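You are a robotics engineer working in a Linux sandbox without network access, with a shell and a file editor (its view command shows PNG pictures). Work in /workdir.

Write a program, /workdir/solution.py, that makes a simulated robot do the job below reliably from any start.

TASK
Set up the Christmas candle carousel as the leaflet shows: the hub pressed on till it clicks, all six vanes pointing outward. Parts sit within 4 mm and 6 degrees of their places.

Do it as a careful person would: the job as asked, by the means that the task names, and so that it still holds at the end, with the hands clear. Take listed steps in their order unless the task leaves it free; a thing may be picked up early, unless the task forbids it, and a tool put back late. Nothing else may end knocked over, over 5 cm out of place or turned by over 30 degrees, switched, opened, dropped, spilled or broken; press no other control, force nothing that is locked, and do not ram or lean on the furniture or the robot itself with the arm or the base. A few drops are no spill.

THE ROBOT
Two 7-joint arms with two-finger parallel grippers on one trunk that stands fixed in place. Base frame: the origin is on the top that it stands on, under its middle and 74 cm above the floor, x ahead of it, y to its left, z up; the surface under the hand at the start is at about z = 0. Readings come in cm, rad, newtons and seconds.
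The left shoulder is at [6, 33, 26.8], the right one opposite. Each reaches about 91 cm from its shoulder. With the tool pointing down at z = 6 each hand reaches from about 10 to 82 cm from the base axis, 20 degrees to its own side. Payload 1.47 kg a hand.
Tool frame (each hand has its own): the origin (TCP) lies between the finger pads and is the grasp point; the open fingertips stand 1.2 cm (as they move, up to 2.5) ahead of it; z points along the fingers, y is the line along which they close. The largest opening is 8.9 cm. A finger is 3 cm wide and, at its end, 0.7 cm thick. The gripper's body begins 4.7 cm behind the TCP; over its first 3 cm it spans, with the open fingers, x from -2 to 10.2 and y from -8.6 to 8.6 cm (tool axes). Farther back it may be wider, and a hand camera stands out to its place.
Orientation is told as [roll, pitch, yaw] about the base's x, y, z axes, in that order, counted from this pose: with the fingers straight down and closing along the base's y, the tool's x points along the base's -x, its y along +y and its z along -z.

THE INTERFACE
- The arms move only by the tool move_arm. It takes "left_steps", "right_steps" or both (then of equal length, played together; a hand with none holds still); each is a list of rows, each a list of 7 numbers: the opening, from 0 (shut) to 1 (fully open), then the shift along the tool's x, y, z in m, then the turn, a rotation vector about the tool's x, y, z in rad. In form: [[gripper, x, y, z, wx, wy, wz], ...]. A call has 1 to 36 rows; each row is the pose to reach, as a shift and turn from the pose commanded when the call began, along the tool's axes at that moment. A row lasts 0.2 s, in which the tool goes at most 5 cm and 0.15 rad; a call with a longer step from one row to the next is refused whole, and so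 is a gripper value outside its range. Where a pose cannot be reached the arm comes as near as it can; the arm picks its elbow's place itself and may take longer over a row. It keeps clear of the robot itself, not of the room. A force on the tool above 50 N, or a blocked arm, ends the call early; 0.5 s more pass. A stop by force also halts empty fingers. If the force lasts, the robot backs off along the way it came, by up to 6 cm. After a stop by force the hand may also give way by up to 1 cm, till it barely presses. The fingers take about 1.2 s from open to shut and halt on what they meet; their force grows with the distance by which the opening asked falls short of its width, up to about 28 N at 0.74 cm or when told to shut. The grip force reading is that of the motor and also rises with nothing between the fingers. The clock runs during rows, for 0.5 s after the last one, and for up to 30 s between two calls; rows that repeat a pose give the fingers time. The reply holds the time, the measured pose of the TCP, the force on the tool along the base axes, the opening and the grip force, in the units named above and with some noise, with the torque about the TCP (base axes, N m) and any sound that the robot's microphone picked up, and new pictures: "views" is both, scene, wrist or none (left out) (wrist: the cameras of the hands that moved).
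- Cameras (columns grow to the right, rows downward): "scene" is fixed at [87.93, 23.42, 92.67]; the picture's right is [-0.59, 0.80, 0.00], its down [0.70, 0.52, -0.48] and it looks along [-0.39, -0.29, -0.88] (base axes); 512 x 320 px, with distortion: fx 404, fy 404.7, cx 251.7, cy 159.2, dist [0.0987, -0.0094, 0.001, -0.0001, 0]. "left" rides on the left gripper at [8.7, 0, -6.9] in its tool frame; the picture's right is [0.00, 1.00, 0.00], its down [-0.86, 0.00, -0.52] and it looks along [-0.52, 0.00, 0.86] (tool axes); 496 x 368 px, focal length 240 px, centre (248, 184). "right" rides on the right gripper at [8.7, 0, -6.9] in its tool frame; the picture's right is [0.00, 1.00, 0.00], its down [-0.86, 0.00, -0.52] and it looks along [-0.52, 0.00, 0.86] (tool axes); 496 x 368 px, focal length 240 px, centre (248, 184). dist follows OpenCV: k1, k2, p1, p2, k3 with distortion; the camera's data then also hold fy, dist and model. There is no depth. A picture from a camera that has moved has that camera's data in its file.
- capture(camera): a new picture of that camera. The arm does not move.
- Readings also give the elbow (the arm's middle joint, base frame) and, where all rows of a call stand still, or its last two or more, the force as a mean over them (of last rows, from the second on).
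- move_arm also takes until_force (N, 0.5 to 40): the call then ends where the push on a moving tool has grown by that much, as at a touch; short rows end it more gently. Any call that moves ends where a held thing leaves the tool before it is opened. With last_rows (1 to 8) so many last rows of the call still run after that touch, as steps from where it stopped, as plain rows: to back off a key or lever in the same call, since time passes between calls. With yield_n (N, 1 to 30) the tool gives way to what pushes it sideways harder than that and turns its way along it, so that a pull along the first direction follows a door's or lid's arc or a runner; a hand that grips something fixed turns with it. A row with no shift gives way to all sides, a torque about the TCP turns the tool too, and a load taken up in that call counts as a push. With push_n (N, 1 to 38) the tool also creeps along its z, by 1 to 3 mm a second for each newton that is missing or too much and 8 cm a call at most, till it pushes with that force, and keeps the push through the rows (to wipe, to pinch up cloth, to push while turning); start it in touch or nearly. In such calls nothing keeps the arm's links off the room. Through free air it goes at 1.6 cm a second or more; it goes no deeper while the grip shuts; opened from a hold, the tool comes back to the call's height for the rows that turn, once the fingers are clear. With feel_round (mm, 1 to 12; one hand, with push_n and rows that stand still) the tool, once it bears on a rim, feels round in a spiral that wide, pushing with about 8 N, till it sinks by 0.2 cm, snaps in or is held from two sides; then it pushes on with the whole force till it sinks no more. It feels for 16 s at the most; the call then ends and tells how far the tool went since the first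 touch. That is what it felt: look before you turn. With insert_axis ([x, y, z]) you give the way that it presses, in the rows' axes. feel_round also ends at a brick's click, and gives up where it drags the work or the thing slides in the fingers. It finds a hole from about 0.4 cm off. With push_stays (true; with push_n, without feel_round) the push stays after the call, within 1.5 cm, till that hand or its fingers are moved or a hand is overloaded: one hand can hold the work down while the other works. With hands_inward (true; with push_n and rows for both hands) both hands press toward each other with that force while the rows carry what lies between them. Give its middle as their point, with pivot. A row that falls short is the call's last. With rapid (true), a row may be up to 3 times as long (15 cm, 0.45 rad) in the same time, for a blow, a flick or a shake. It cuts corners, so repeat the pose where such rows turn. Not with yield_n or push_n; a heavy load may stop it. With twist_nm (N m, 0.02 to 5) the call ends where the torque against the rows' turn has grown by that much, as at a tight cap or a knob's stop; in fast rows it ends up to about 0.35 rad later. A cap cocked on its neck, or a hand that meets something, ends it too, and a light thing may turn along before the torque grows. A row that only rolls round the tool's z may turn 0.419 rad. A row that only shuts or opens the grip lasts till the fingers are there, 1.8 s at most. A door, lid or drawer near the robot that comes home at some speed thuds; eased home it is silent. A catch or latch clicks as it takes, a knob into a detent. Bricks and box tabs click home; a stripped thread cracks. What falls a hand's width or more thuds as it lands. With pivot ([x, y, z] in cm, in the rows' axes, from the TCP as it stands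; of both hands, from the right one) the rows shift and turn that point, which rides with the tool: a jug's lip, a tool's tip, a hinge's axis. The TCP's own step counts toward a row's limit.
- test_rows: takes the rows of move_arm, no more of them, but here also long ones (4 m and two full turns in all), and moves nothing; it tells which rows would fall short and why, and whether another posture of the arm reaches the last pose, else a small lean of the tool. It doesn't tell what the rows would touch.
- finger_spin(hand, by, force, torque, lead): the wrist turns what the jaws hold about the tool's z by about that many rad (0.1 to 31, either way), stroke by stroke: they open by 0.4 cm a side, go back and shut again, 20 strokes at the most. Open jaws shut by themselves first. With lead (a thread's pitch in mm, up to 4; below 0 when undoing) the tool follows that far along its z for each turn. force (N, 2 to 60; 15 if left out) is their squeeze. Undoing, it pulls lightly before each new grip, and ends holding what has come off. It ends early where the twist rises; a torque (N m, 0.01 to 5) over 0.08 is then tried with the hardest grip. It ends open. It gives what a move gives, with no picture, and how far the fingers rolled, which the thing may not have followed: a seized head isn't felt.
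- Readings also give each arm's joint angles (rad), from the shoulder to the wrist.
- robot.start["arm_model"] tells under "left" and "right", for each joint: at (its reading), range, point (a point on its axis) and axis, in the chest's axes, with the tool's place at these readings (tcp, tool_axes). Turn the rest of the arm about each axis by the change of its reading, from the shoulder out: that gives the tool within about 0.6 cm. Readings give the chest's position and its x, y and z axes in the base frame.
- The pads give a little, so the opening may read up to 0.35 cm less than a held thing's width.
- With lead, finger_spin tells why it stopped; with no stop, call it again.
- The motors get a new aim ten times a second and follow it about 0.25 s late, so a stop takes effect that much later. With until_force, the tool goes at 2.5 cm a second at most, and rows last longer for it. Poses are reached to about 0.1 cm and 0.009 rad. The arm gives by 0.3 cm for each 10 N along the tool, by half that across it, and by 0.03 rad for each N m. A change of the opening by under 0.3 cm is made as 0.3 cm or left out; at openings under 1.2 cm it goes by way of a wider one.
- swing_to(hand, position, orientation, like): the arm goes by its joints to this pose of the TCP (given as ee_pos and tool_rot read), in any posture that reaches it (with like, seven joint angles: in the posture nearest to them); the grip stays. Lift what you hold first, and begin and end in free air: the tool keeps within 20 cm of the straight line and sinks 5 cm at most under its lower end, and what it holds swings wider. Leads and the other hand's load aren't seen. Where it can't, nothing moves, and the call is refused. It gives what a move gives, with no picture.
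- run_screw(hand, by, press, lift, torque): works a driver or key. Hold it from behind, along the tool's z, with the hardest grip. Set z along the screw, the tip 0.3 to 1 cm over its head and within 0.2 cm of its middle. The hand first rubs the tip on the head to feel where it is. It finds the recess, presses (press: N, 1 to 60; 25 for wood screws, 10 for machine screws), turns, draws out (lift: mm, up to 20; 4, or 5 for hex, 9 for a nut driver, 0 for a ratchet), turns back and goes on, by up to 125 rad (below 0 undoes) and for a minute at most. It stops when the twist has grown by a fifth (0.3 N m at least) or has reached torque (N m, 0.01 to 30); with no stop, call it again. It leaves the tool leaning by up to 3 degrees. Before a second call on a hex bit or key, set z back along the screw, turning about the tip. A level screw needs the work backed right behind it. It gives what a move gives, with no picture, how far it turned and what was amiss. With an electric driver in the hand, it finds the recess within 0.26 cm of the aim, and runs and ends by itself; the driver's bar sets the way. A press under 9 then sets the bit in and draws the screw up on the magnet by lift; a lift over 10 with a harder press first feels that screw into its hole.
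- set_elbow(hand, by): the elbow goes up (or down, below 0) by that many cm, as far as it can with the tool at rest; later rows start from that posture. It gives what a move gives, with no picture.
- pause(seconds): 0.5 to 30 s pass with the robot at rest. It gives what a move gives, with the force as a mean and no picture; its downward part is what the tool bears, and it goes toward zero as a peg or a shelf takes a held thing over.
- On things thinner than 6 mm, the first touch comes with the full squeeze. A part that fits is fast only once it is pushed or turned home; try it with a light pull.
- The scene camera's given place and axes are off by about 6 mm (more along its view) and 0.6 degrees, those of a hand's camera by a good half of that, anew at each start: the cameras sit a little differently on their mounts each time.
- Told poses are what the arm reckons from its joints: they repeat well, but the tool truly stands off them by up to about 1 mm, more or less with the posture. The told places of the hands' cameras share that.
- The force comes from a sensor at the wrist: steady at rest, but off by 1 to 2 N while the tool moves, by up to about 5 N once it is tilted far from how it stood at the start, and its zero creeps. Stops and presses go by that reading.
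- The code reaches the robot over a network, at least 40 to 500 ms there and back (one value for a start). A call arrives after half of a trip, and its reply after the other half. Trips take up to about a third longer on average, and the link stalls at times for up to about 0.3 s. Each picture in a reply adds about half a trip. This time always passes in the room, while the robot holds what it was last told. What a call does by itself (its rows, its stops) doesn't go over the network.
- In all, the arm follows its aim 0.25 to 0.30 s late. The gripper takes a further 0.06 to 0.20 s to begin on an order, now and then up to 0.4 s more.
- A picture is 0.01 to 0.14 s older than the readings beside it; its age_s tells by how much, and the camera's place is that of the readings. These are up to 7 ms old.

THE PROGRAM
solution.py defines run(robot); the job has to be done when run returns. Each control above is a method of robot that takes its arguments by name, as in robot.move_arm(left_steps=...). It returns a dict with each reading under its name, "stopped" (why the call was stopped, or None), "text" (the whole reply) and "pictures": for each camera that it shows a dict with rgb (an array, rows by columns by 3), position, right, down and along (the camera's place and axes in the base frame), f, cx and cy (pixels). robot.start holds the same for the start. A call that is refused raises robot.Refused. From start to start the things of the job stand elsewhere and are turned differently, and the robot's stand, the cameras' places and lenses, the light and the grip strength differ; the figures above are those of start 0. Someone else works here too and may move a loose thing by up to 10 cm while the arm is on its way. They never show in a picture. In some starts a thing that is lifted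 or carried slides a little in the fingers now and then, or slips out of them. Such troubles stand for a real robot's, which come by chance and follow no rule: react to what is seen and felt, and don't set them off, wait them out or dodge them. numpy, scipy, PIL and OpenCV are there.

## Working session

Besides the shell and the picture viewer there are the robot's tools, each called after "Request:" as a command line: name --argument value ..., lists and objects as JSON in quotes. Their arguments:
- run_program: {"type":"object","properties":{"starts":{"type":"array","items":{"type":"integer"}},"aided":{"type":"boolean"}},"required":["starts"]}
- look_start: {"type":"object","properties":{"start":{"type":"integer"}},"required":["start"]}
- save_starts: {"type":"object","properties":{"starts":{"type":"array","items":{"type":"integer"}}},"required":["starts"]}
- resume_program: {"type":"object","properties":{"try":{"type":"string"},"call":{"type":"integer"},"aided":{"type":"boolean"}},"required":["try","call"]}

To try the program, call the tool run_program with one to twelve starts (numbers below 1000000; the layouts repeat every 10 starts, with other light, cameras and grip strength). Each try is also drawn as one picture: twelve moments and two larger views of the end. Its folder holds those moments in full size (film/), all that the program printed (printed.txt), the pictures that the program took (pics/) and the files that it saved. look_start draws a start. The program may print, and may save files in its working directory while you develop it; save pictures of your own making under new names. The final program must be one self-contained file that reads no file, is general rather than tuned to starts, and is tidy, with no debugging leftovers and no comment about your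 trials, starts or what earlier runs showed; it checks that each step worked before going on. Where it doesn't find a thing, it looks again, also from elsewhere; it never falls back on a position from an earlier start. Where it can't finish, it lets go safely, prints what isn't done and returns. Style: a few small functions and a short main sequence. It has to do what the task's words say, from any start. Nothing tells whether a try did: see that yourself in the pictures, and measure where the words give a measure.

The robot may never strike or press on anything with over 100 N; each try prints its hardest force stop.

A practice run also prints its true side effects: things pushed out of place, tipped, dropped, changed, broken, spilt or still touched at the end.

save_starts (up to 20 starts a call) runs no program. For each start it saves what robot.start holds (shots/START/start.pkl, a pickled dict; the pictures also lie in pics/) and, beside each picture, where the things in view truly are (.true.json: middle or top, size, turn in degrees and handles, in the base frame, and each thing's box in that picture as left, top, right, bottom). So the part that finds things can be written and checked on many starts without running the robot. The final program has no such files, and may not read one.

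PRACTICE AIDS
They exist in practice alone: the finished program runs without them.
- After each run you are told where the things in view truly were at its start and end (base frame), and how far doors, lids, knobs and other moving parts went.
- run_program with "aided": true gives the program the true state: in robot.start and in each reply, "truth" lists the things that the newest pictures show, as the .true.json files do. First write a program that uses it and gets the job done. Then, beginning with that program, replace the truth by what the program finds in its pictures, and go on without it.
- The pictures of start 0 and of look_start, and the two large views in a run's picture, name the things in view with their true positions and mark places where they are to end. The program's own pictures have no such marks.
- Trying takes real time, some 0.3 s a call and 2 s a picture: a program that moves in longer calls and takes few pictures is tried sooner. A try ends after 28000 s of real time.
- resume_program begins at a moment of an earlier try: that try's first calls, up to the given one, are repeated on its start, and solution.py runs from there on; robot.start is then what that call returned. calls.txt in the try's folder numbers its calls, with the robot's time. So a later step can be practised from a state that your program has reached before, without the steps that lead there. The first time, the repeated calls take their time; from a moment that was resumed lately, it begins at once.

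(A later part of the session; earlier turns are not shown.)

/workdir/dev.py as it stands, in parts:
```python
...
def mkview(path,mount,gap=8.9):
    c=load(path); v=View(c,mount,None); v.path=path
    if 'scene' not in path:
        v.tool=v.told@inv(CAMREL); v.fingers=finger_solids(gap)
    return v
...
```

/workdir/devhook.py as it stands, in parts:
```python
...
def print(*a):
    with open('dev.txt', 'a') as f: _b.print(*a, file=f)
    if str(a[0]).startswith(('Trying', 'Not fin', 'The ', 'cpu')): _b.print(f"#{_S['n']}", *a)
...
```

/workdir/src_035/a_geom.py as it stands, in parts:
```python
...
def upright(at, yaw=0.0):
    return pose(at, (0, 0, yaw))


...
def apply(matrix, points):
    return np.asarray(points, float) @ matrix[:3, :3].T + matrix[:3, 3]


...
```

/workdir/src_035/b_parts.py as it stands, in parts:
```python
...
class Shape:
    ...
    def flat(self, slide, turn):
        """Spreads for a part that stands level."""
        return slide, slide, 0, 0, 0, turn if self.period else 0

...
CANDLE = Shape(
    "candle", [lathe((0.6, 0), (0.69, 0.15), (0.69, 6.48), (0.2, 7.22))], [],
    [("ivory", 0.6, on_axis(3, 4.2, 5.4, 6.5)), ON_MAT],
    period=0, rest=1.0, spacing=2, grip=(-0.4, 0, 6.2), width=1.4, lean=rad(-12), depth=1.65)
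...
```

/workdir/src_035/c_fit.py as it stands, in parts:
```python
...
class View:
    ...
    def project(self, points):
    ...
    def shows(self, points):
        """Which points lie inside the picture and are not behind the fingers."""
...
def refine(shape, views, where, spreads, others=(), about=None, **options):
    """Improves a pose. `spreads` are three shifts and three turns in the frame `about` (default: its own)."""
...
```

Request:
run_program --starts '[11200,11311,11422,11533,11644,11755,11866,11977,12088,12199,314151,271829]'

```text
start 11200: the program ran to its end; ended at 799 s after 311 calls; force stops 0; side effects: none; picture: runs/035_start11200/film.png
truly, at the start (base frame, cm): white turntable middle [39.3, 21.7, 10.0], turned 90.0 degrees; wooden fir tree middle [53.8, 4.5, 4.3], turned 90.0 degrees; wooden fir tree middle [53.8, 11.5, 4.3], turned 90.0 degrees; turned pillar middle [36.8, 4.5, 8.7], turned 90.0 degrees; turned pillar middle [36.8, 11.0, 8.7], turned 90.0 degrees; red cross beam middle [60.8, 15.5, 1.7], turned 90.0 degrees; short ivory candle middle [45.3, 3.0, 4.6], turned 90.0 degrees; short ivory candle middle [46.5, 7.5, 4.6], turned 90.0 degrees; short ivory candle middle [45.3, 12.0, 4.6], turned 90.0 degrees; short ivory candle middle [46.5, 16.5, 4.6], turned 90.0 degrees; wooden vane middle [58.3, -35.1, 4.0], turned -90.0 degrees; wooden vane middle [48.3, -35.1, 4.0], turned -90.0 degrees; wooden vane middle [38.3, -35.1, 4.0], turned -90.0 degrees; wooden vane middle [58.3, -48.1, 4.0], turned -90.0 degrees; wooden vane middle [48.3, -48.1, 4.0], turned -90.0 degrees; wooden vane middle [38.3, -48.1, 4.0], turned -90.0 degrees
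truly, at the end (base frame, cm): white turntable middle [46.8, -13.5, 11.9], turned 91.0 degrees; wooden fir tree middle [50.3, -13.5, 8.4], turned 180.0 degrees; wooden fir tree middle [43.1, -13.5, 8.4], turned -179.0 degrees; turned pillar middle [46.8, -21.0, 10.4], turned 30.0 degrees; turned pillar middle [46.8, -6.0, 10.4], turned 120.0 degrees; red cross beam middle [46.8, -13.5, 16.9], turned 90.0 degrees; short ivory candle middle [53.3, -20.0, 6.6], turned 0.0 degrees; short ivory candle middle [53.3, -7.0, 6.6], turned 149.0 degrees; short ivory candle middle [40.3, -7.0, 6.6], turned 60.0 degrees; short ivory candle middle [40.3, -20.0, 6.6], turned 60.0 degrees; wooden vane middle [53.4, -9.6, 21.1], turned 30.0 degrees; wooden vane middle [46.7, -5.8, 21.1], turned 90.0 degrees; wooden vane middle [40.0, -9.7, 21.1], turned 150.0 degrees; wooden vane middle [53.5, -17.4, 21.1], turned -30.0 degrees; wooden vane middle [40.1, -17.5, 21.1], turned -150.0 degrees; wooden vane middle [46.9, -21.3, 21.1], turned -90.0 degrees
The hub has clicked.
The carousel is set up.

start 11311: the program ran to its end; ended at 753 s after 307 calls; force stops 0; side effects: none; picture: runs/035_start11311/film.png
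truly, at the start (base frame, cm): white turntable middle [44.3, 21.7, 10.0], turned 90.0 degrees; wooden fir tree middle [58.8, 4.5, 4.3], turned 90.0 degrees; wooden fir tree middle [58.8, 11.5, 4.3], turned 90.0 degrees; turned pillar middle [41.8, 4.5, 8.7], turned 90.0 degrees; turned pillar middle [41.8, 11.0, 8.7], turned 90.0 degrees; red cross beam middle [65.8, 15.5, 1.7], turned 90.0 degrees; short ivory candle middle [50.3, 3.0, 4.6], turned 90.0 degrees; short ivory candle middle [51.5, 7.5, 4.6], turned 90.0 degrees; short ivory candle middle [50.3, 12.0, 4.6], turned 90.0 degrees; short ivory candle middle [51.5, 16.5, 4.6], turned 90.0 degrees; wooden vane middle [63.3, -35.1, 4.0], turned -90.0 degrees; wooden vane middle [53.3, -35.1, 4.0], turned -90.0 degrees; wooden vane middle [43.3, -35.1, 4.0], turned -90.0 degrees; wooden vane middle [63.3, -48.1, 4.0], turned -90.0 degrees; wooden vane middle [53.3, -48.1, 4.0], turned -90.0 degrees; wooden vane middle [43.3, -48.1, 4.0], turned -90.0 degrees
truly, at the end (base frame, cm): white turntable middle [51.8, -13.5, 11.9], turned 92.0 degrees; wooden fir tree middle [55.4, -13.4, 8.4], turned -179.0 degrees; wooden fir tree middle [48.2, -13.6, 8.4], turned -179.0 degrees; turned pillar middle [51.8, -21.0, 10.4], turned 30.0 degrees; turned pillar middle [51.8, -6.0, 10.4], turned 120.0 degrees; red cross beam middle [51.8, -13.6, 16.9], turned 90.0 degrees; short ivory candle middle [58.3, -20.0, 6.6], turned -1.0 degrees; short ivory candle middle [45.3, -20.1, 6.6], turned 59.0 degrees; wooden vane middle [58.4, -9.5, 21.1], turned 31.0 degrees; wooden vane middle [51.7, -5.8, 21.1], turned 91.0 degrees; wooden vane middle [45.1, -9.8, 21.1], turned 151.0 degrees; wooden vane middle [58.6,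 -17.3, 21.1], turned -29.0 degrees; wooden vane middle [45.2, -17.5, 21.1], turned -149.0 degrees; wooden vane middle [52.0, -21.3, 21.1], turned -89.0 degrees; green vane hub middle [51.8, -13.5, 20.9], turned 31.0 degrees; candle carousel leaflet middle [23.9, -19.5, 13.3], turned 87.0 degrees
The hub has clicked.
The carousel is set up.

start 11422: the program ran to its end; ended at 746 s after 308 calls; force stops 0; side effects: none; picture: runs/035_start11422/film.png
truly, at the start (base frame, cm): white turntable middle [39.3, 21.7, 10.0], turned 90.0 degrees; wooden fir tree middle [53.8, 4.5, 4.3], turned 90.0 degrees; wooden fir tree middle [53.8, 11.5, 4.3], turned 90.0 degrees; turned pillar middle [36.8, 4.5, 8.7], turned 90.0 degrees; turned pillar middle [36.8, 11.0, 8.7], turned 90.0 degrees; red cross beam middle [60.8, 15.5, 1.7], turned 90.0 degrees; short ivory candle middle [45.3, 3.0, 4.6], turned 90.0 degrees; short ivory candle middle [46.5, 7.5, 4.6], turned 90.0 degrees; short ivory candle middle [45.3, 12.0, 4.6], turned 90.0 degrees; short ivory candle middle [46.5, 16.5, 4.6], turned 90.0 degrees; wooden vane middle [58.3, -35.1, 4.0], turned -90.0 degrees; wooden vane middle [48.3, -35.1, 4.0], turned -90.0 degrees; wooden vane middle [38.3, -35.1, 4.0], turned -90.0 degrees; wooden vane middle [58.3, -48.1, 4.0], turned -90.0 degrees; wooden vane middle [48.3, -48.1, 4.0], turned -90.0 degrees; wooden vane middle [38.3, -48.1, 4.0], turned -90.0 degrees
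truly, at the end (base frame, cm): white turntable middle [46.8, -13.5, 11.9], turned 91.0 degrees; wooden fir tree middle [50.4, -13.5, 8.4], turned -180.0 degrees; wooden fir tree middle [43.3, -13.5, 8.4], turned -180.0 degrees; turned pillar middle [46.8, -21.0, 10.4], turned 30.0 degrees; turned pillar middle [46.8, -6.0, 10.4], turned 120.0 degrees; red cross beam middle [46.8, -13.5, 16.9], turned 90.0 degrees; short ivory candle middle [53.3, -20.0, 6.6], turned 0.0 degrees; short ivory candle middle [53.4, -7.0, 6.6], turned 150.0 degrees; short ivory candle middle [40.3, -7.0, 6.6], turned 60.0 degrees; short ivory candle middle [40.4, -20.0, 6.6], turned 60.0 degrees; wooden vane middle [53.5, -9.5, 21.1], turned 31.0 degrees; wooden vane middle [46.7, -5.8, 21.1], turned 91.0 degrees; wooden vane middle [40.1, -9.8, 21.1], turned 151.0 degrees; wooden vane middle [53.6, -17.2, 21.1], turned -29.0 degrees; wooden vane middle [40.2, -17.6, 21.1], turned -149.0 degrees; wooden vane middle [47.0, -21.3, 21.1], turned -89.0 degrees
The hub has clicked.
The carousel is set up.

start 11533: the program ran to its end; ended at 742 s after 310 calls; force stops 0; side effects: none; picture: runs/035_start11533/film.png
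truly, at the start (base frame, cm): white turntable middle [39.3, 21.7, 10.0], turned 90.0 degrees; wooden fir tree middle [53.8, 4.5, 4.3], turned 90.0 degrees; wooden fir tree middle [53.8, 11.5, 4.3], turned 90.0 degrees; turned pillar middle [36.8, 4.5, 8.7], turned 90.0 degrees; turned pillar middle [36.8, 11.0, 8.7], turned 90.0 degrees; red cross beam middle [60.8, 15.5, 1.7], turned 90.0 degrees; short ivory candle middle [45.3, 3.0, 4.6], turned 90.0 degrees; short ivory candle middle [46.5, 7.5, 4.6], turned 90.0 degrees; short ivory candle middle [45.3, 12.0, 4.6], turned 90.0 degrees; short ivory candle middle [46.5, 16.5, 4.6], turned 90.0 degrees; wooden vane middle [58.3, -35.1, 4.0], turned -90.0 degrees; wooden vane middle [48.3, -35.1, 4.0], turned -90.0 degrees; wooden vane middle [38.3, -35.1, 4.0], turned -90.0 degrees; wooden vane middle [58.3, -48.1, 4.0], turned -90.0 degrees; wooden vane middle [48.3, -48.1, 4.0], turned -90.0 degrees; wooden vane middle [38.3, -48.1, 4.0], turned -90.0 degrees
truly, at the end (base frame, cm): white turntable middle [46.8, -13.5, 11.9], turned 90.0 degrees; wooden fir tree middle [50.4, -13.5, 8.4], turned 180.0 degrees; wooden fir tree middle [43.2, -13.5, 8.4], turned 167.0 degrees; turned pillar middle [46.8, -21.0, 10.4], turned 60.0 degrees; turned pillar middle [46.8, -6.0, 10.4], turned 120.0 degrees; red cross beam middle [46.9, -13.5, 16.9], turned 90.0 degrees; short ivory candle middle [53.4, -20.0, 6.6], turned 0.0 degrees; short ivory candle middle [53.3, -7.0, 6.6], turned 150.0 degrees; short ivory candle middle [40.3, -7.0, 6.6], turned 60.0 degrees; short ivory candle middle [40.3, -20.1, 6.6], turned 60.0 degrees; wooden vane middle [53.5, -9.6, 21.1], turned 30.0 degrees; wooden vane middle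 [46.8, -5.8, 21.1], turned 91.0 degrees; wooden vane middle [40.1, -9.7, 21.1], turned 150.0 degrees; wooden vane middle [53.6, -17.3, 21.1], turned -30.0 degrees; wooden vane middle [40.1, -17.5, 21.1], turned -150.0 degrees; wooden vane middle [46.9, -21.3, 21.1], turned -90.0 degrees
The hub has clicked.
The carousel is set up.

start 11644: the program ran to its end; ended at 755 s after 314 calls; force stops 0; side effects: none; picture: runs/035_start11644/film.png
truly, at the start (base frame, cm): white turntable middle [39.3, 21.7, 10.0], turned 90.0 degrees; wooden fir tree middle [53.8, 4.5, 4.3], turned 90.0 degrees; wooden fir tree middle [53.8, 11.5, 4.3], turned 90.0 degrees; turned pillar middle [36.8, 4.5, 8.7], turned 90.0 degrees; turned pillar middle [36.8, 11.0, 8.7], turned 90.0 degrees; red cross beam middle [60.8, 15.5, 1.7], turned 90.0 degrees; short ivory candle middle [45.3, 3.0, 4.6], turned 90.0 degrees; short ivory candle middle [46.5, 7.5, 4.6], turned 90.0 degrees; short ivory candle middle [45.3, 12.0, 4.6], turned 90.0 degrees; short ivory candle middle [46.5, 16.5, 4.6], turned 90.0 degrees; wooden vane middle [58.3, -35.1, 4.0], turned -90.0 degrees; wooden vane middle [48.3, -35.1, 4.0], turned -90.0 degrees; wooden vane middle [38.3, -35.1, 4.0], turned -90.0 degrees; wooden vane middle [58.3, -48.1, 4.0], turned -90.0 degrees; wooden vane middle [48.3, -48.1, 4.0], turned -90.0 degrees; wooden vane middle [38.3, -48.1, 4.0], turned -90.0 degrees
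truly, at the end (base frame, cm): white turntable middle [46.8, -13.5, 11.9], turned 91.0 degrees; wooden fir tree middle [50.4, -13.4, 8.4], turned -179.0 degrees; wooden fir tree middle [43.2, -13.6, 8.4], turned -180.0 degrees; turned pillar middle [46.8, -21.0, 10.4], turned 60.0 degrees; turned pillar middle [46.8, -6.0, 10.4], turned 120.0 degrees; red cross beam middle [46.8, -13.6, 16.9], turned 90.0 degrees; short ivory candle middle [53.3, -20.0, 6.6], turned 0.0 degrees; short ivory candle middle [53.3, -7.0, 6.6], turned 149.0 degrees; short ivory candle middle [40.3, -7.0, 6.6], turned 60.0 degrees; short ivory candle middle [40.3, -20.0, 6.6], turned 60.0 degrees; wooden vane middle [53.5, -9.7, 21.1], turned 30.0 degrees; wooden vane middle [46.9, -5.8, 21.1], turned 90.0 degrees; wooden vane middle [40.1, -9.6, 21.1], turned 150.0 degrees; wooden vane middle [53.5, -17.4, 21.1], turned -30.0 degrees; wooden vane middle [40.1, -17.4, 21.1], turned -150.0 degrees; wooden vane middle [46.8, -21.3, 21.1], turned -90.0 degrees
The hub has clicked.
The carousel is set up.

start 11755: the program ran to its end; ended at 743 s after 310 calls; force stops 0; side effects: none; picture: runs/035_start11755/film.png
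truly, at the start (base frame, cm): white turntable middle [39.3, 21.7, 10.0], turned 90.0 degrees; wooden fir tree middle [53.8, 4.5, 4.3], turned 90.0 degrees; wooden fir tree middle [53.8, 11.5, 4.3], turned 90.0 degrees; turned pillar middle [36.8, 4.5, 8.7], turned 90.0 degrees; turned pillar middle [36.8, 11.0, 8.7], turned 90.0 degrees; red cross beam middle [60.8, 15.5, 1.7], turned 90.0 degrees; short ivory candle middle [45.3, 3.0, 4.6], turned 90.0 degrees; short ivory candle middle [46.5, 7.5, 4.6], turned 90.0 degrees; short ivory candle middle [45.3, 12.0, 4.6], turned 90.0 degrees; short ivory candle middle [46.5, 16.5, 4.6], turned 90.0 degrees; wooden vane middle [58.3, -35.1, 4.0], turned -90.0 degrees; wooden vane middle [48.3, -35.1, 4.0], turned -90.0 degrees; wooden vane middle [38.3, -35.1, 4.0], turned -90.0 degrees; wooden vane middle [58.3, -48.1, 4.0], turned -90.0 degrees; wooden vane middle [48.3, -48.1, 4.0], turned -90.0 degrees; wooden vane middle [38.3, -48.1, 4.0], turned -90.0 degrees
truly, at the end (base frame, cm): white turntable middle [46.8, -13.5, 11.9], turned 89.0 degrees; wooden fir tree middle [50.3, -13.6, 8.4], turned -180.0 degrees; wooden fir tree middle [43.2, -13.5, 8.4], turned 180.0 degrees; turned pillar middle [46.8, -21.0, 10.4], turned 59.0 degrees; turned pillar middle [46.8, -6.0, 10.4], turned 120.0 degrees; red cross beam middle [46.8, -13.5, 16.9], turned 90.0 degrees; short ivory candle middle [53.3, -20.0, 6.6], turned 0.0 degrees; short ivory candle middle [53.3, -7.1, 6.6], turned 150.0 degrees; short ivory candle middle [40.3, -7.0, 6.6], turned 60.0 degrees; short ivory candle middle [40.3, -20.1, 6.6], turned 60.0 degrees; wooden vane middle [53.5, -9.7, 21.1], turned 30.0 degrees; wooden vane middle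 [46.8, -5.8, 21.1], turned 90.0 degrees; wooden vane middle [40.1, -9.7, 21.1], turned 150.0 degrees; wooden vane middle [53.5, -17.4, 21.1], turned -30.0 degrees; wooden vane middle [40.1, -17.4, 21.1], turned -150.0 degrees; wooden vane middle [46.8, -21.3, 21.1], turned -90.0 degrees
The hub has clicked.
The carousel is set up.

start 11866: the program ran to its end; ended at 808 s after 328 calls; force stops 0; side effects: none; picture: runs/035_start11866/film.png
truly, at the start (base frame, cm): white turntable middle [39.3, 21.7, 10.0], turned 90.0 degrees; wooden fir tree middle [53.8, 4.5, 4.3], turned 90.0 degrees; wooden fir tree middle [53.8, 11.5, 4.3], turned 90.0 degrees; turned pillar middle [36.8, 4.5, 8.7], turned 90.0 degrees; turned pillar middle [36.8, 11.0, 8.7], turned 90.0 degrees; red cross beam middle [60.8, 15.5, 1.7], turned 90.0 degrees; short ivory candle middle [45.3, 3.0, 4.6], turned 90.0 degrees; short ivory candle middle [46.5, 7.5, 4.6], turned 90.0 degrees; short ivory candle middle [45.3, 12.0, 4.6], turned 90.0 degrees; short ivory candle middle [46.5, 16.5, 4.6], turned 90.0 degrees; wooden vane middle [58.3, -35.1, 4.0], turned -90.0 degrees; wooden vane middle [48.3, -35.1, 4.0], turned -90.0 degrees; wooden vane middle [38.3, -35.1, 4.0], turned -90.0 degrees; wooden vane middle [58.3, -48.1, 4.0], turned -90.0 degrees; wooden vane middle [48.3, -48.1, 4.0], turned -90.0 degrees; wooden vane middle [38.3, -48.1, 4.0], turned -90.0 degrees
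truly, at the end (base frame, cm): white turntable middle [46.9, -13.5, 11.9], turned 90.0 degrees; wooden fir tree middle [50.4, -13.5, 8.4], turned -180.0 degrees; wooden fir tree middle [43.3, -13.6, 8.4], turned -172.0 degrees; turned pillar middle [46.9, -21.0, 10.4], turned 31.0 degrees; turned pillar middle [46.9, -6.0, 10.4], turned 120.0 degrees; red cross beam middle [46.9, -13.6, 16.9], turned 90.0 degrees; short ivory candle middle [53.4, -20.0, 6.6], turned -11.0 degrees; short ivory candle middle [53.4, -7.0, 6.6], turned 150.0 degrees; short ivory candle middle [40.3, -7.0, 6.6], turned 59.0 degrees; short ivory candle middle [40.3, -20.1, 6.6], turned 60.0 degrees; wooden vane middle [53.5, -9.5, 21.1], turned 31.0 degrees; wooden vane middle [46.8, -5.8, 21.1], turned 91.0 degrees; wooden vane middle [40.1, -9.8, 21.1], turned 151.0 degrees; wooden vane middle [53.7, -17.3, 21.1], turned -29.0 degrees; wooden vane middle [40.2, -17.5, 21.1], turned -149.0 degrees; wooden vane middle [47.0, -21.3, 21.1], turned -89.0 degrees
The hub has clicked.
The carousel is set up.

start 11977: the program ran to its end; ended at 796 s after 307 calls; force stops 0; side effects: none; picture: runs/035_start11977/film.png
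truly, at the start (base frame, cm): white turntable middle [39.3, 21.7, 10.0], turned 90.0 degrees; wooden fir tree middle [53.8, 4.5, 4.3], turned 90.0 degrees; wooden fir tree middle [53.8, 11.5, 4.3], turned 90.0 degrees; turned pillar middle [36.8, 4.5, 8.7], turned 90.0 degrees; turned pillar middle [36.8, 11.0, 8.7], turned 90.0 degrees; red cross beam middle [60.8, 15.5, 1.7], turned 90.0 degrees; short ivory candle middle [45.3, 3.0, 4.6], turned 90.0 degrees; short ivory candle middle [46.5, 7.5, 4.6], turned 90.0 degrees; short ivory candle middle [45.3, 12.0, 4.6], turned 90.0 degrees; short ivory candle middle [46.5, 16.5, 4.6], turned 90.0 degrees; wooden vane middle [58.3, -35.1, 4.0], turned -90.0 degrees; wooden vane middle [48.3, -35.1, 4.0], turned -90.0 degrees; wooden vane middle [38.3, -35.1, 4.0], turned -90.0 degrees; wooden vane middle [58.3, -48.1, 4.0], turned -90.0 degrees; wooden vane middle [48.3, -48.1, 4.0], turned -90.0 degrees; wooden vane middle [38.3, -48.1, 4.0], turned -90.0 degrees
truly, at the end (base frame, cm): white turntable middle [46.8, -13.6, 11.9], turned 91.0 degrees; wooden fir tree middle [50.4, -13.5, 8.4], turned -179.0 degrees; wooden fir tree middle [43.2, -13.6, 8.4], turned -180.0 degrees; turned pillar middle [46.8, -21.0, 10.4], turned 60.0 degrees; turned pillar middle [46.8, -6.0, 10.4], turned 120.0 degrees; red cross beam middle [46.8, -13.6, 16.9], turned 90.0 degrees; short ivory candle middle [53.3, -20.0, 6.6], turned 0.0 degrees; short ivory candle middle [53.3, -7.1, 6.6], turned 150.0 degrees; short ivory candle middle [40.3, -7.0, 6.6], turned 60.0 degrees; short ivory candle middle [40.3, -20.0, 6.6], turned 60.0 degrees; wooden vane middle [53.4, -9.5, 21.1], turned 32.0 degrees; wooden vane middle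 [46.6, -5.8, 21.1], turned 92.0 degrees; wooden vane middle [40.0, -9.8, 21.1], turned 152.0 degrees; wooden vane middle [53.6, -17.2, 21.1], turned -28.0 degrees; wooden vane middle [40.2, -17.6, 21.1], turned -148.0 degrees; wooden vane middle [47.0, -21.3, 21.1], turned -88.0 degrees
The hub has clicked.
The carousel is set up.

start 12088: the program ran to its end; ended at 768 s after 318 calls; force stops 0; side effects: none; picture: runs/035_start12088/film.png
truly, at the start (base frame, cm): white turntable middle [39.3, 21.7, 10.0], turned 90.0 degrees; wooden fir tree middle [53.8, 4.5, 4.3], turned 90.0 degrees; wooden fir tree middle [53.8, 11.5, 4.3], turned 90.0 degrees; turned pillar middle [36.8, 4.5, 8.7], turned 90.0 degrees; turned pillar middle [36.8, 11.0, 8.7], turned 90.0 degrees; red cross beam middle [60.8, 15.5, 1.7], turned 90.0 degrees; short ivory candle middle [45.3, 3.0, 4.6], turned 90.0 degrees; short ivory candle middle [46.5, 7.5, 4.6], turned 90.0 degrees; short ivory candle middle [45.3, 12.0, 4.6], turned 90.0 degrees; short ivory candle middle [46.5, 16.5, 4.6], turned 90.0 degrees; wooden vane middle [58.3, -35.1, 4.0], turned -90.0 degrees; wooden vane middle [48.3, -35.1, 4.0], turned -90.0 degrees; wooden vane middle [38.3, -35.1, 4.0], turned -90.0 degrees; wooden vane middle [58.3, -48.1, 4.0], turned -90.0 degrees; wooden vane middle [48.3, -48.1, 4.0], turned -90.0 degrees; wooden vane middle [38.3, -48.1, 4.0], turned -90.0 degrees
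truly, at the end (base frame, cm): white turntable middle [46.9, -13.6, 11.9], turned 92.0 degrees; wooden fir tree middle [50.4, -13.4, 8.4], turned 175.0 degrees; wooden fir tree middle [43.3, -13.6, 8.4], turned -167.0 degrees; turned pillar middle [46.9, -21.0, 10.4], turned 57.0 degrees; turned pillar middle [46.8, -6.0, 10.4], turned 123.0 degrees; red cross beam middle [46.8, -13.5, 16.9], turned 90.0 degrees; short ivory candle middle [53.4, -20.0, 6.6], turned 0.0 degrees; short ivory candle middle [53.3, -7.0, 6.6], turned 150.0 degrees; short ivory candle middle [40.4, -7.1, 6.6], turned 60.0 degrees; short ivory candle middle [40.4, -20.1, 6.6], turned 60.0 degrees; wooden vane middle [53.6, -9.7, 21.1], turned 29.0 degrees; wooden vane middle [47.0, -5.8, 21.1], turned 89.0 degrees; wooden vane middle [40.2, -9.6, 21.1], turned 149.0 degrees; wooden vane middle [53.5, -17.5, 21.1], turned -31.0 degrees; wooden vane middle [40.1, -17.4, 21.1], turned -151.0 degrees; wooden vane middle [46.8, -21.3, 21.1], turned -91.0 degrees
The hub has clicked.
The carousel is set up.

start 12199: the program ran to its end; ended at 781 s after 326 calls; force stops 0; side effects: none; picture: runs/035_start12199/film.png
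truly, at the start (base frame, cm): white turntable middle [44.3, 21.7, 10.0], turned 90.0 degrees; wooden fir tree middle [58.8, 4.5, 4.3], turned 90.0 degrees; wooden fir tree middle [58.8, 11.5, 4.3], turned 90.0 degrees; turned pillar middle [41.8, 4.5, 8.7], turned 90.0 degrees; turned pillar middle [41.8, 11.0, 8.7], turned 90.0 degrees; red cross beam middle [65.8, 15.5, 1.7], turned 90.0 degrees; short ivory candle middle [50.3, 3.0, 4.6], turned 90.0 degrees; short ivory candle middle [51.5, 7.5, 4.6], turned 90.0 degrees; short ivory candle middle [50.3, 12.0, 4.6], turned 90.0 degrees; short ivory candle middle [51.5, 16.5, 4.6], turned 90.0 degrees; wooden vane middle [63.3, -35.1, 4.0], turned -90.0 degrees; wooden vane middle [53.3, -35.1, 4.0], turned -90.0 degrees; wooden vane middle [43.3, -35.1, 4.0], turned -90.0 degrees; wooden vane middle [63.3, -48.1, 4.0], turned -90.0 degrees; wooden vane middle [53.3, -48.1, 4.0], turned -90.0 degrees; wooden vane middle [43.3, -48.1, 4.0], turned -90.0 degrees
truly, at the end (base frame, cm): white turntable middle [51.9, -13.6, 11.9], turned 91.0 degrees; wooden fir tree middle [55.5, -13.4, 8.4], turned -179.0 degrees; wooden fir tree middle [48.4, -13.6, 8.4], turned -179.0 degrees; turned pillar middle [51.9, -21.0, 10.4], turned 60.0 degrees; turned pillar middle [51.9, -6.0, 10.4], turned 123.0 degrees; red cross beam middle [51.9, -13.6, 16.9], turned 90.0 degrees; short ivory candle middle [58.5, -20.0, 6.6], turned 0.0 degrees; short ivory candle middle [58.5, -7.0, 6.6], turned 120.0 degrees; short ivory candle middle [45.4, -20.0, 6.6], turned 57.0 degrees; wooden vane middle [58.6, -9.6, 21.1], turned 31.0 degrees; wooden vane middle [51.8, -5.8, 21.1], turned 91.0 degrees; wooden vane middle [45.2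, -9.7, 21.1], turned 151.0 degrees; wooden vane middle [58.7, -17.3, 21.1], turned -29.0 degrees; wooden vane middle [45.3, -17.5, 21.1], turned -149.0 degrees; wooden vane middle [52.1, -21.3, 21.1], turned -89.0 degrees; green vane hub middle [51.9, -13.6, 20.9], turned 31.0 degrees
The hub has clicked.
The carousel is set up.

start 314151: the program ran to its end; ended at 765 s after 324 calls; force stops 0; side effects: none; picture: runs/035_start314151/film.png
truly, at the start (base frame, cm): white turntable middle [44.3, 21.7, 10.0], turned 90.0 degrees; wooden fir tree middle [58.8, 4.5, 4.3], turned 90.0 degrees; wooden fir tree middle [58.8, 11.5, 4.3], turned 90.0 degrees; turned pillar middle [41.8, 4.5, 8.7], turned 90.0 degrees; turned pillar middle [41.8, 11.0, 8.7], turned 90.0 degrees; red cross beam middle [65.8, 15.5, 1.7], turned 90.0 degrees; short ivory candle middle [50.3, 3.0, 4.6], turned 90.0 degrees; short ivory candle middle [51.5, 7.5, 4.6], turned 90.0 degrees; short ivory candle middle [50.3, 12.0, 4.6], turned 90.0 degrees; short ivory candle middle [51.5, 16.5, 4.6], turned 90.0 degrees; wooden vane middle [63.3, -35.1, 4.0], turned -90.0 degrees; wooden vane middle [53.3, -35.1, 4.0], turned -90.0 degrees; wooden vane middle [43.3, -35.1, 4.0], turned -90.0 degrees; wooden vane middle [63.3, -48.1, 4.0], turned -90.0 degrees; wooden vane middle [53.3, -48.1, 4.0], turned -90.0 degrees; wooden vane middle [43.3, -48.1, 4.0], turned -90.0 degrees
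truly, at the end (base frame, cm): white turntable middle [51.8, -13.5, 11.9], turned 91.0 degrees; wooden fir tree middle [55.4, -13.5, 8.4], turned 180.0 degrees; wooden fir tree middle [48.3, -13.5, 8.4], turned -180.0 degrees; turned pillar middle [51.8, -21.0, 10.4], turned 60.0 degrees; turned pillar middle [51.8, -6.0, 10.4], turned 120.0 degrees; red cross beam middle [51.8, -13.5, 16.9], turned 90.0 degrees; short ivory candle middle [58.4, -20.0, 6.6], turned 0.0 degrees; short ivory candle middle [58.3, -7.0, 6.6], turned 120.0 degrees; short ivory candle middle [45.3, -20.0, 6.6], turned 60.0 degrees; wooden vane middle [58.4, -9.4, 21.1], turned 32.0 degrees; wooden vane middle [51.6, -5.8, 21.1], turned 92.0 degrees; wooden vane middle [45.0, -9.8, 21.1], turned 152.0 degrees; wooden vane middle [58.6, -17.2, 21.1], turned -28.0 degrees; wooden vane middle [45.3, -17.6, 21.1], turned -148.0 degrees; wooden vane middle [52.1, -21.3, 21.1], turned -88.0 degrees; green vane hub middle [51.8, -13.5, 20.9], turned 32.0 degrees
The hub has clicked.
The carousel is set up.

start 271829: the program ran to its end; ended at 771 s after 326 calls; force stops 0; side effects: none; picture: runs/035_start271829/film.png
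truly, at the start (base frame, cm): white turntable middle [44.3, 21.7, 10.0], turned 90.0 degrees; wooden fir tree middle [58.8, 4.5, 4.3], turned 90.0 degrees; wooden fir tree middle [58.8, 11.5, 4.3], turned 90.0 degrees; turned pillar middle [41.8, 4.5, 8.7], turned 90.0 degrees; turned pillar middle [41.8, 11.0, 8.7], turned 90.0 degrees; red cross beam middle [65.8, 15.5, 1.7], turned 90.0 degrees; short ivory candle middle [50.3, 3.0, 4.6], turned 90.0 degrees; short ivory candle middle [51.5, 7.5, 4.6], turned 90.0 degrees; short ivory candle middle [50.3, 12.0, 4.6], turned 90.0 degrees; short ivory candle middle [51.5, 16.5, 4.6], turned 90.0 degrees; wooden vane middle [63.3, -35.1, 4.0], turned -90.0 degrees; wooden vane middle [53.3, -35.1, 4.0], turned -90.0 degrees; wooden vane middle [43.3, -35.1, 4.0], turned -90.0 degrees; wooden vane middle [63.3, -48.1, 4.0], turned -90.0 degrees; wooden vane middle [53.3, -48.1, 4.0], turned -90.0 degrees; wooden vane middle [43.3, -48.1, 4.0], turned -90.0 degrees
truly, at the end (base frame, cm): white turntable middle [51.8, -13.5, 11.9], turned 89.0 degrees; wooden fir tree middle [55.4, -13.7, 8.4], turned 179.0 degrees; wooden fir tree middle [48.2, -13.4, 8.4], turned 180.0 degrees; turned pillar middle [51.8, -21.0, 10.4], turned 60.0 degrees; turned pillar middle [51.8, -6.0, 10.4], turned 120.0 degrees; red cross beam middle [51.8, -13.5, 16.9], turned 90.0 degrees; short ivory candle middle [58.3, -20.0, 6.6], turned 0.0 degrees; short ivory candle middle [58.3, -7.1, 6.6], turned 120.0 degrees; short ivory candle middle [45.3, -7.0, 6.6], turned 60.0 degrees; short ivory candle middle [45.3, -20.0, 6.6], turned 60.0 degrees; wooden vane middle [58.5, -9.7, 21.1], turned 30.0 degrees; wooden vane middle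 [51.9, -5.8, 21.1], turned 90.0 degrees; wooden vane middle [45.1, -9.6, 21.1], turned 150.0 degrees; wooden vane middle [58.5, -17.4, 21.1], turned -30.0 degrees; wooden vane middle [45.1, -17.4, 21.1], turned -150.0 degrees; wooden vane middle [51.8, -21.3, 21.1], turned -90.0 degrees
The hub has clicked.
The carousel is set up.
```

```bash
cd /workdir && md5sum solution.py solution_035.py && ls runs | tail -15 && cat t_cand.py | head -60 && ls runs/035_start11311
```

```text
6f3b0d0916964ade1b37c3a7ad2a3576  solution.py
6f3b0d0916964ade1b37c3a7ad2a3576  solution_035.py
034_start1
034_start29
034_start6
035_start11200
035_start11311
035_start11422
035_start11533
035_start11644
035_start11755
035_start11866
035_start11977
035_start12088
035_start12199
035_start271829
035_start314151
from dev import *
ims=[]
for s in (42,44,47,51,52):
    dx=5 if s%10 in (1,9) else 0
    P=upright((40.3+dx,-7,3.01))
    paths=sorted(glob.glob(f'runs/018_start{s}/pics/*_right.png'))[-12:]
    best=[]
    for p in paths:
        v=mkview(p,np.zeros(6),2.8)
        if v.shows(apply(P,CANDLE.points)).mean()<.9: continue
        w,sh=refine(CANDLE,[v],P,CANDLE.flat(.3,0))
        best.append((sh,p,w,v))
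    sh,p,w,v=max(best,key=lambda b:b[0])
    print(s,p,round(sh,2),w[:3,3].round(2))
    im=np.clip((v.picture['rgb'][:,:,::-1]/255.)**(1/1.4)*255,0,255).astype(np.uint8).copy()
    c=v.project(apply(P,[(0,0,4)]))[0].astype(int); cv2.circle(im,tuple(int(k) for k in c),30,(255,255,0),1); cv2.putText(im,str(s),(5,20),0,.7,(0,255,255),2)
    ims.append(im)
ims.append(ims[0]*0)
cv2.imwrite('v/cand018.png',np.vstack([np.hstack(ims[:3]),np.hstack(ims[3:])]))
ims=[]
for s in (47,50):
    ims.append(np.hstack([cv2.imread(f'runs/018_start{s}/pics/{n}_left.png') for n in (142,152,160)]))
cv2.imwrite('v/slip018.png',np.vstack(ims))
ims=[]
for s in range(42,54):
    p=sorted(glob.glob(f'runs/018_start{s}/pics/*_right.png'))[-1]
    im=cv2.imread(p); im=np.clip((im/255.)**(1/1.3)*255,0,255).astype(np.uint8); im=cv2.resize(im,(372,276),interpolation=cv2.INTER_AREA); cv2.putText(im,str(s),(5,20),0,.7,(0,255,255),2); ims.append(im)
cv2.imwrite('v/last018.png',np.vstack([np.hstack(ims[i:i+4]) for i in (0,4,8)]))
calls.txt
film
film.png
pics
printed.txt
solution.py
```

View /workdir/runs/035_start11311/film.png

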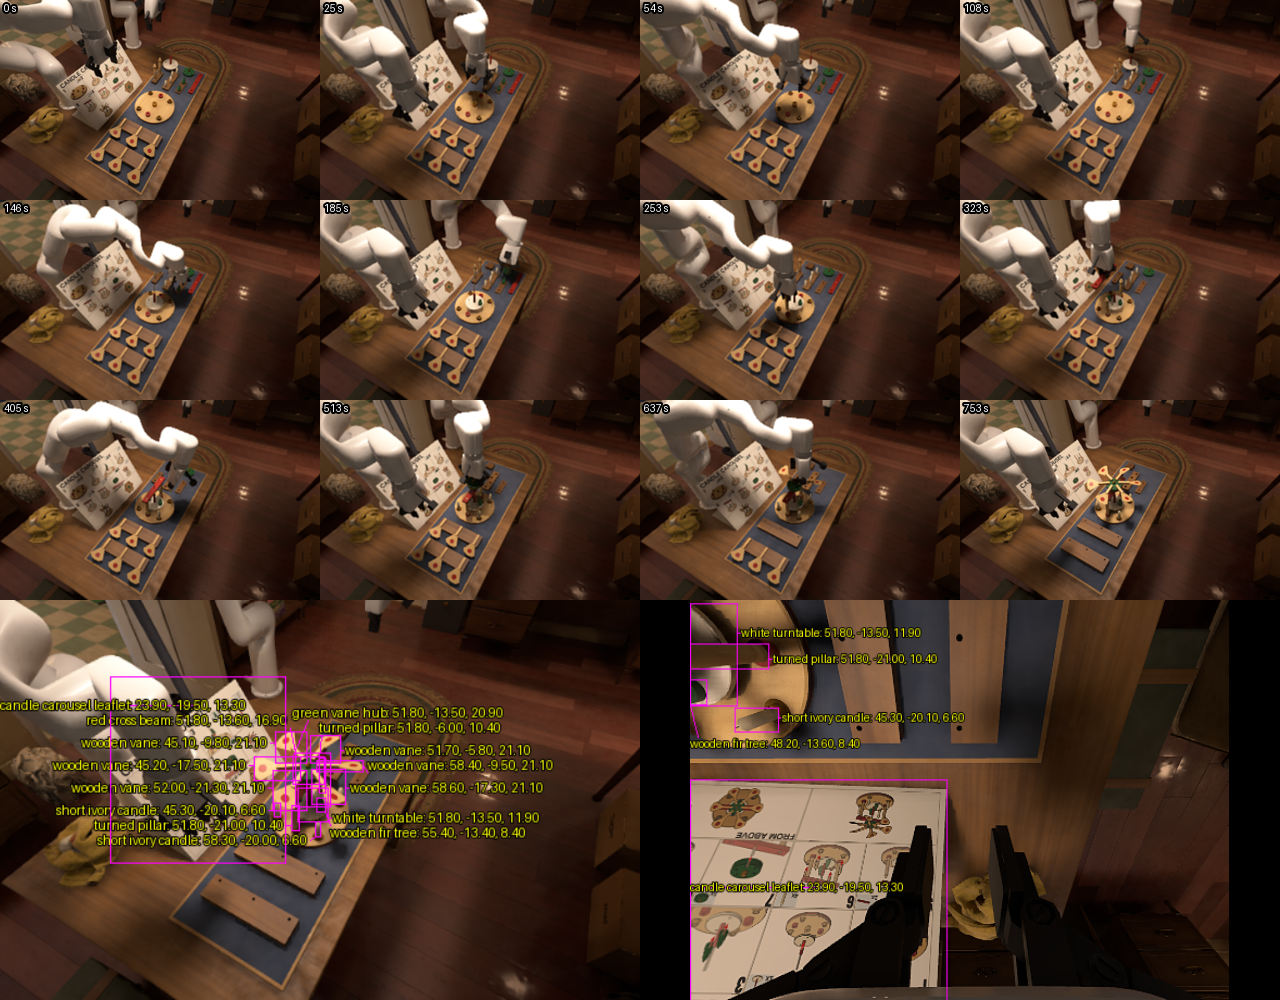

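View /workdir/runs/035_start12199/film.png

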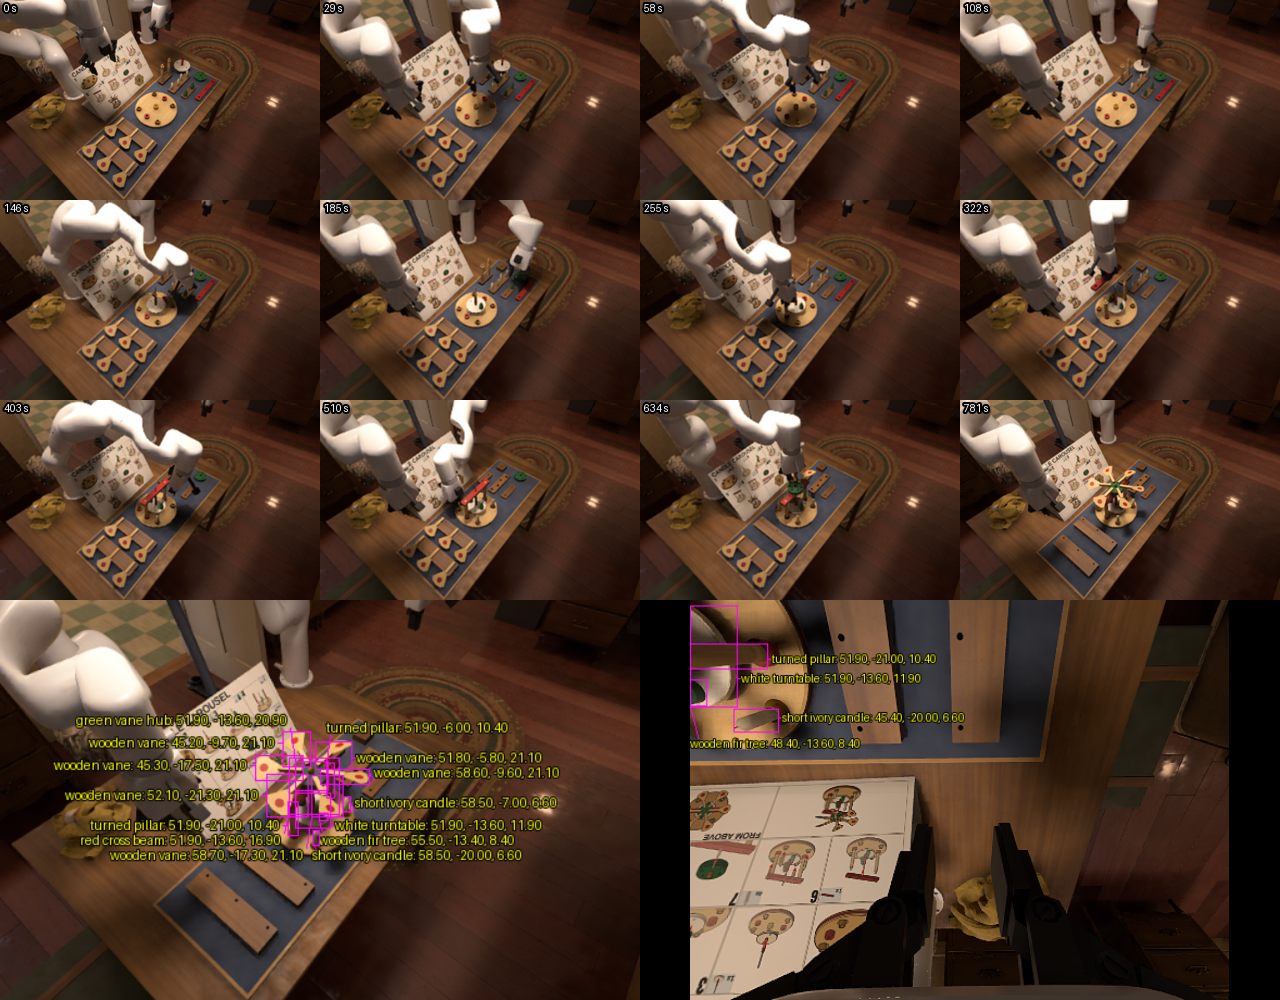

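View /workdir/runs/035_start314151/film.png

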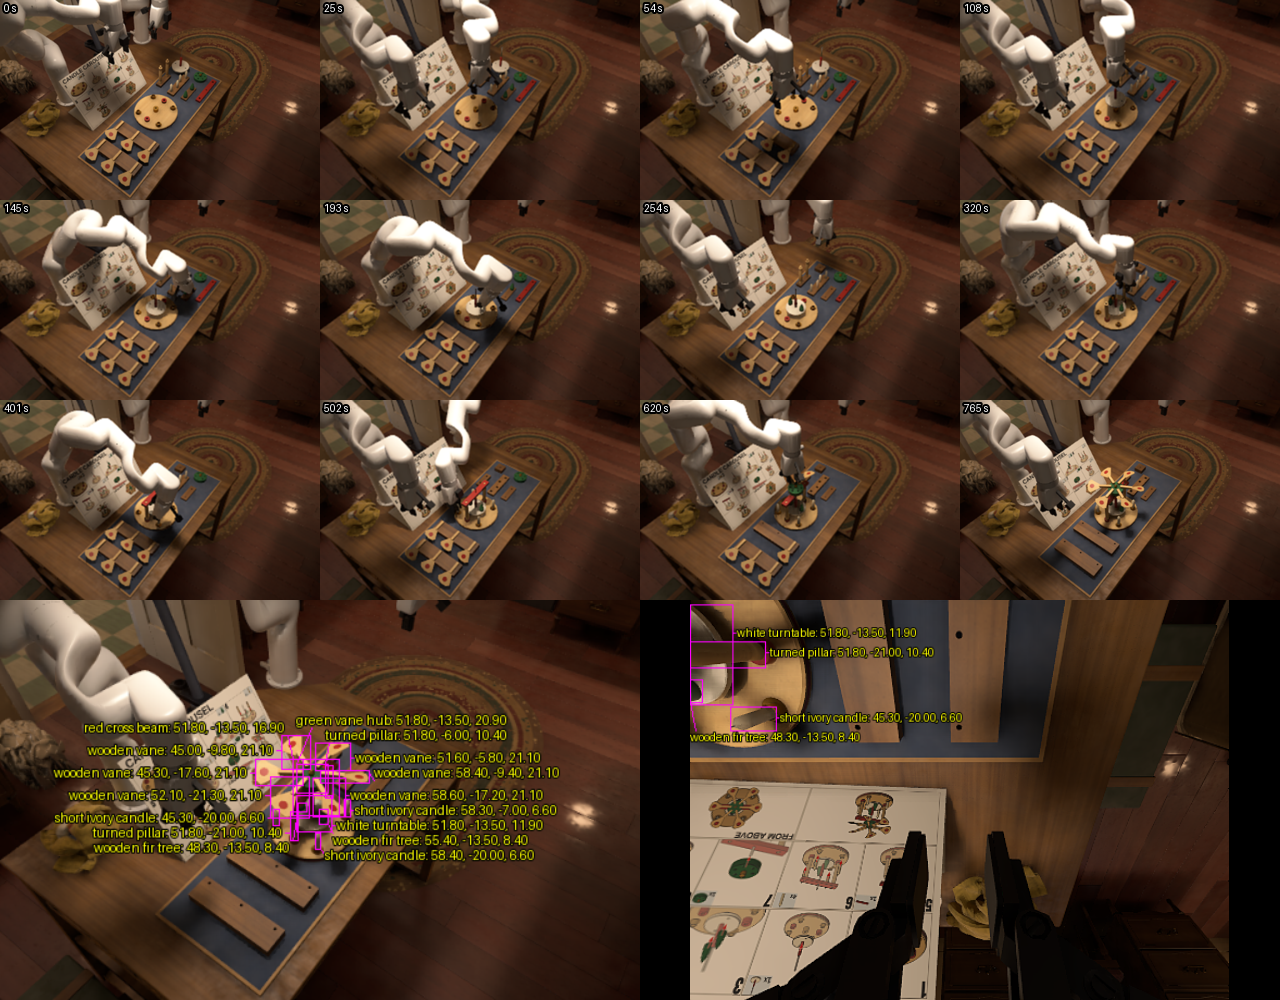

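```bash
cd /workdir && cat > t_cand35.py <<'EOF'
from dev import *
ims=[]
for s,xy in ((11311,(58.3,-7)),(11311,(45.3,-7)),(12199,(45.4,-7)),(314151,(45.3,-7))):
    P=upright((*xy,3.01))
    paths=sorted(glob.glob(f'runs/035_start{s}/pics/*_right.png'))[-16:]
    best=[]
    for p in paths:
        v=mkview(p,np.zeros(6),2.8)
        if v.shows(apply(P,CANDLE.points)).mean()<.9: continue
        w,sh=refine(CANDLE,[v],P,CANDLE.flat(.3,0))
        best.append((sh,p,w,v))
    if not best:
        print(s,xy,'none'); continue
    sh,p,w,v=max(best,key=lambda b:b[0])
    print(s,p,paths[-1],round(sh,2),w[:3,3].round(2))
    im=np.clip((v.picture['rgb'][:,:,::-1]/255.)**(1/1.4)*255,0,255).astype(np.uint8).copy()
    c=v.project(apply(P,[(0,0,4)]))[0].astype(int); cv2.circle(im,tuple(int(k) for k in c),30,(255,255,0),1); cv2.putText(im,f'{s} {xy}',(5,20),0,.7,(0,255,255),2)
    ims.append(im)
while len(ims)<4: ims.append(ims[0]*0)
cv2.imwrite('v/cand035.png',np.vstack([np.hstack(ims[:2]),np.hstack(ims[2:])]))
EOF
python t_cand35.py
```

```text
11311 runs/035_start11311/pics/279_right.png runs/035_start11311/pics/349_right.png 0.67 [58.14 -7.17  3.01]
11311 runs/035_start11311/pics/329_right.png runs/035_start11311/pics/349_right.png 0.83 [45.42 -7.29  3.01]
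12199 runs/035_start12199/pics/348_right.png runs/035_start12199/pics/369_right.png 0.79 [45.45 -7.23  3.01]
314151 runs/035_start314151/pics/345_right.png runs/035_start314151/pics/367_right.png 0.8 [45.24 -7.12  3.01]
```

View /workdir/v/cand035.png

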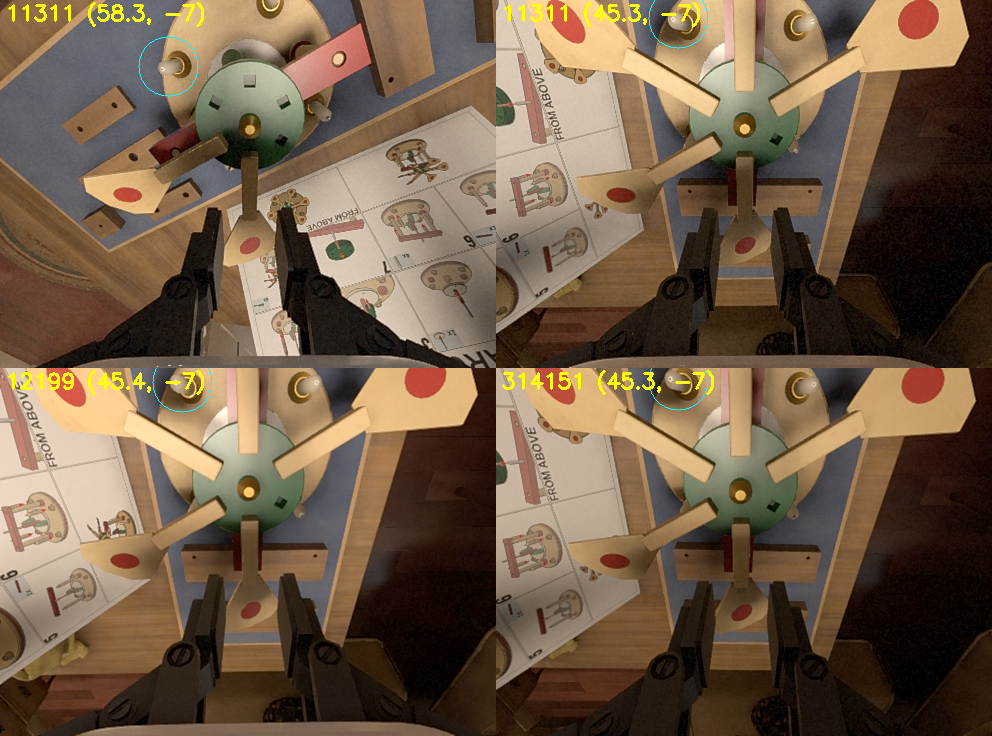

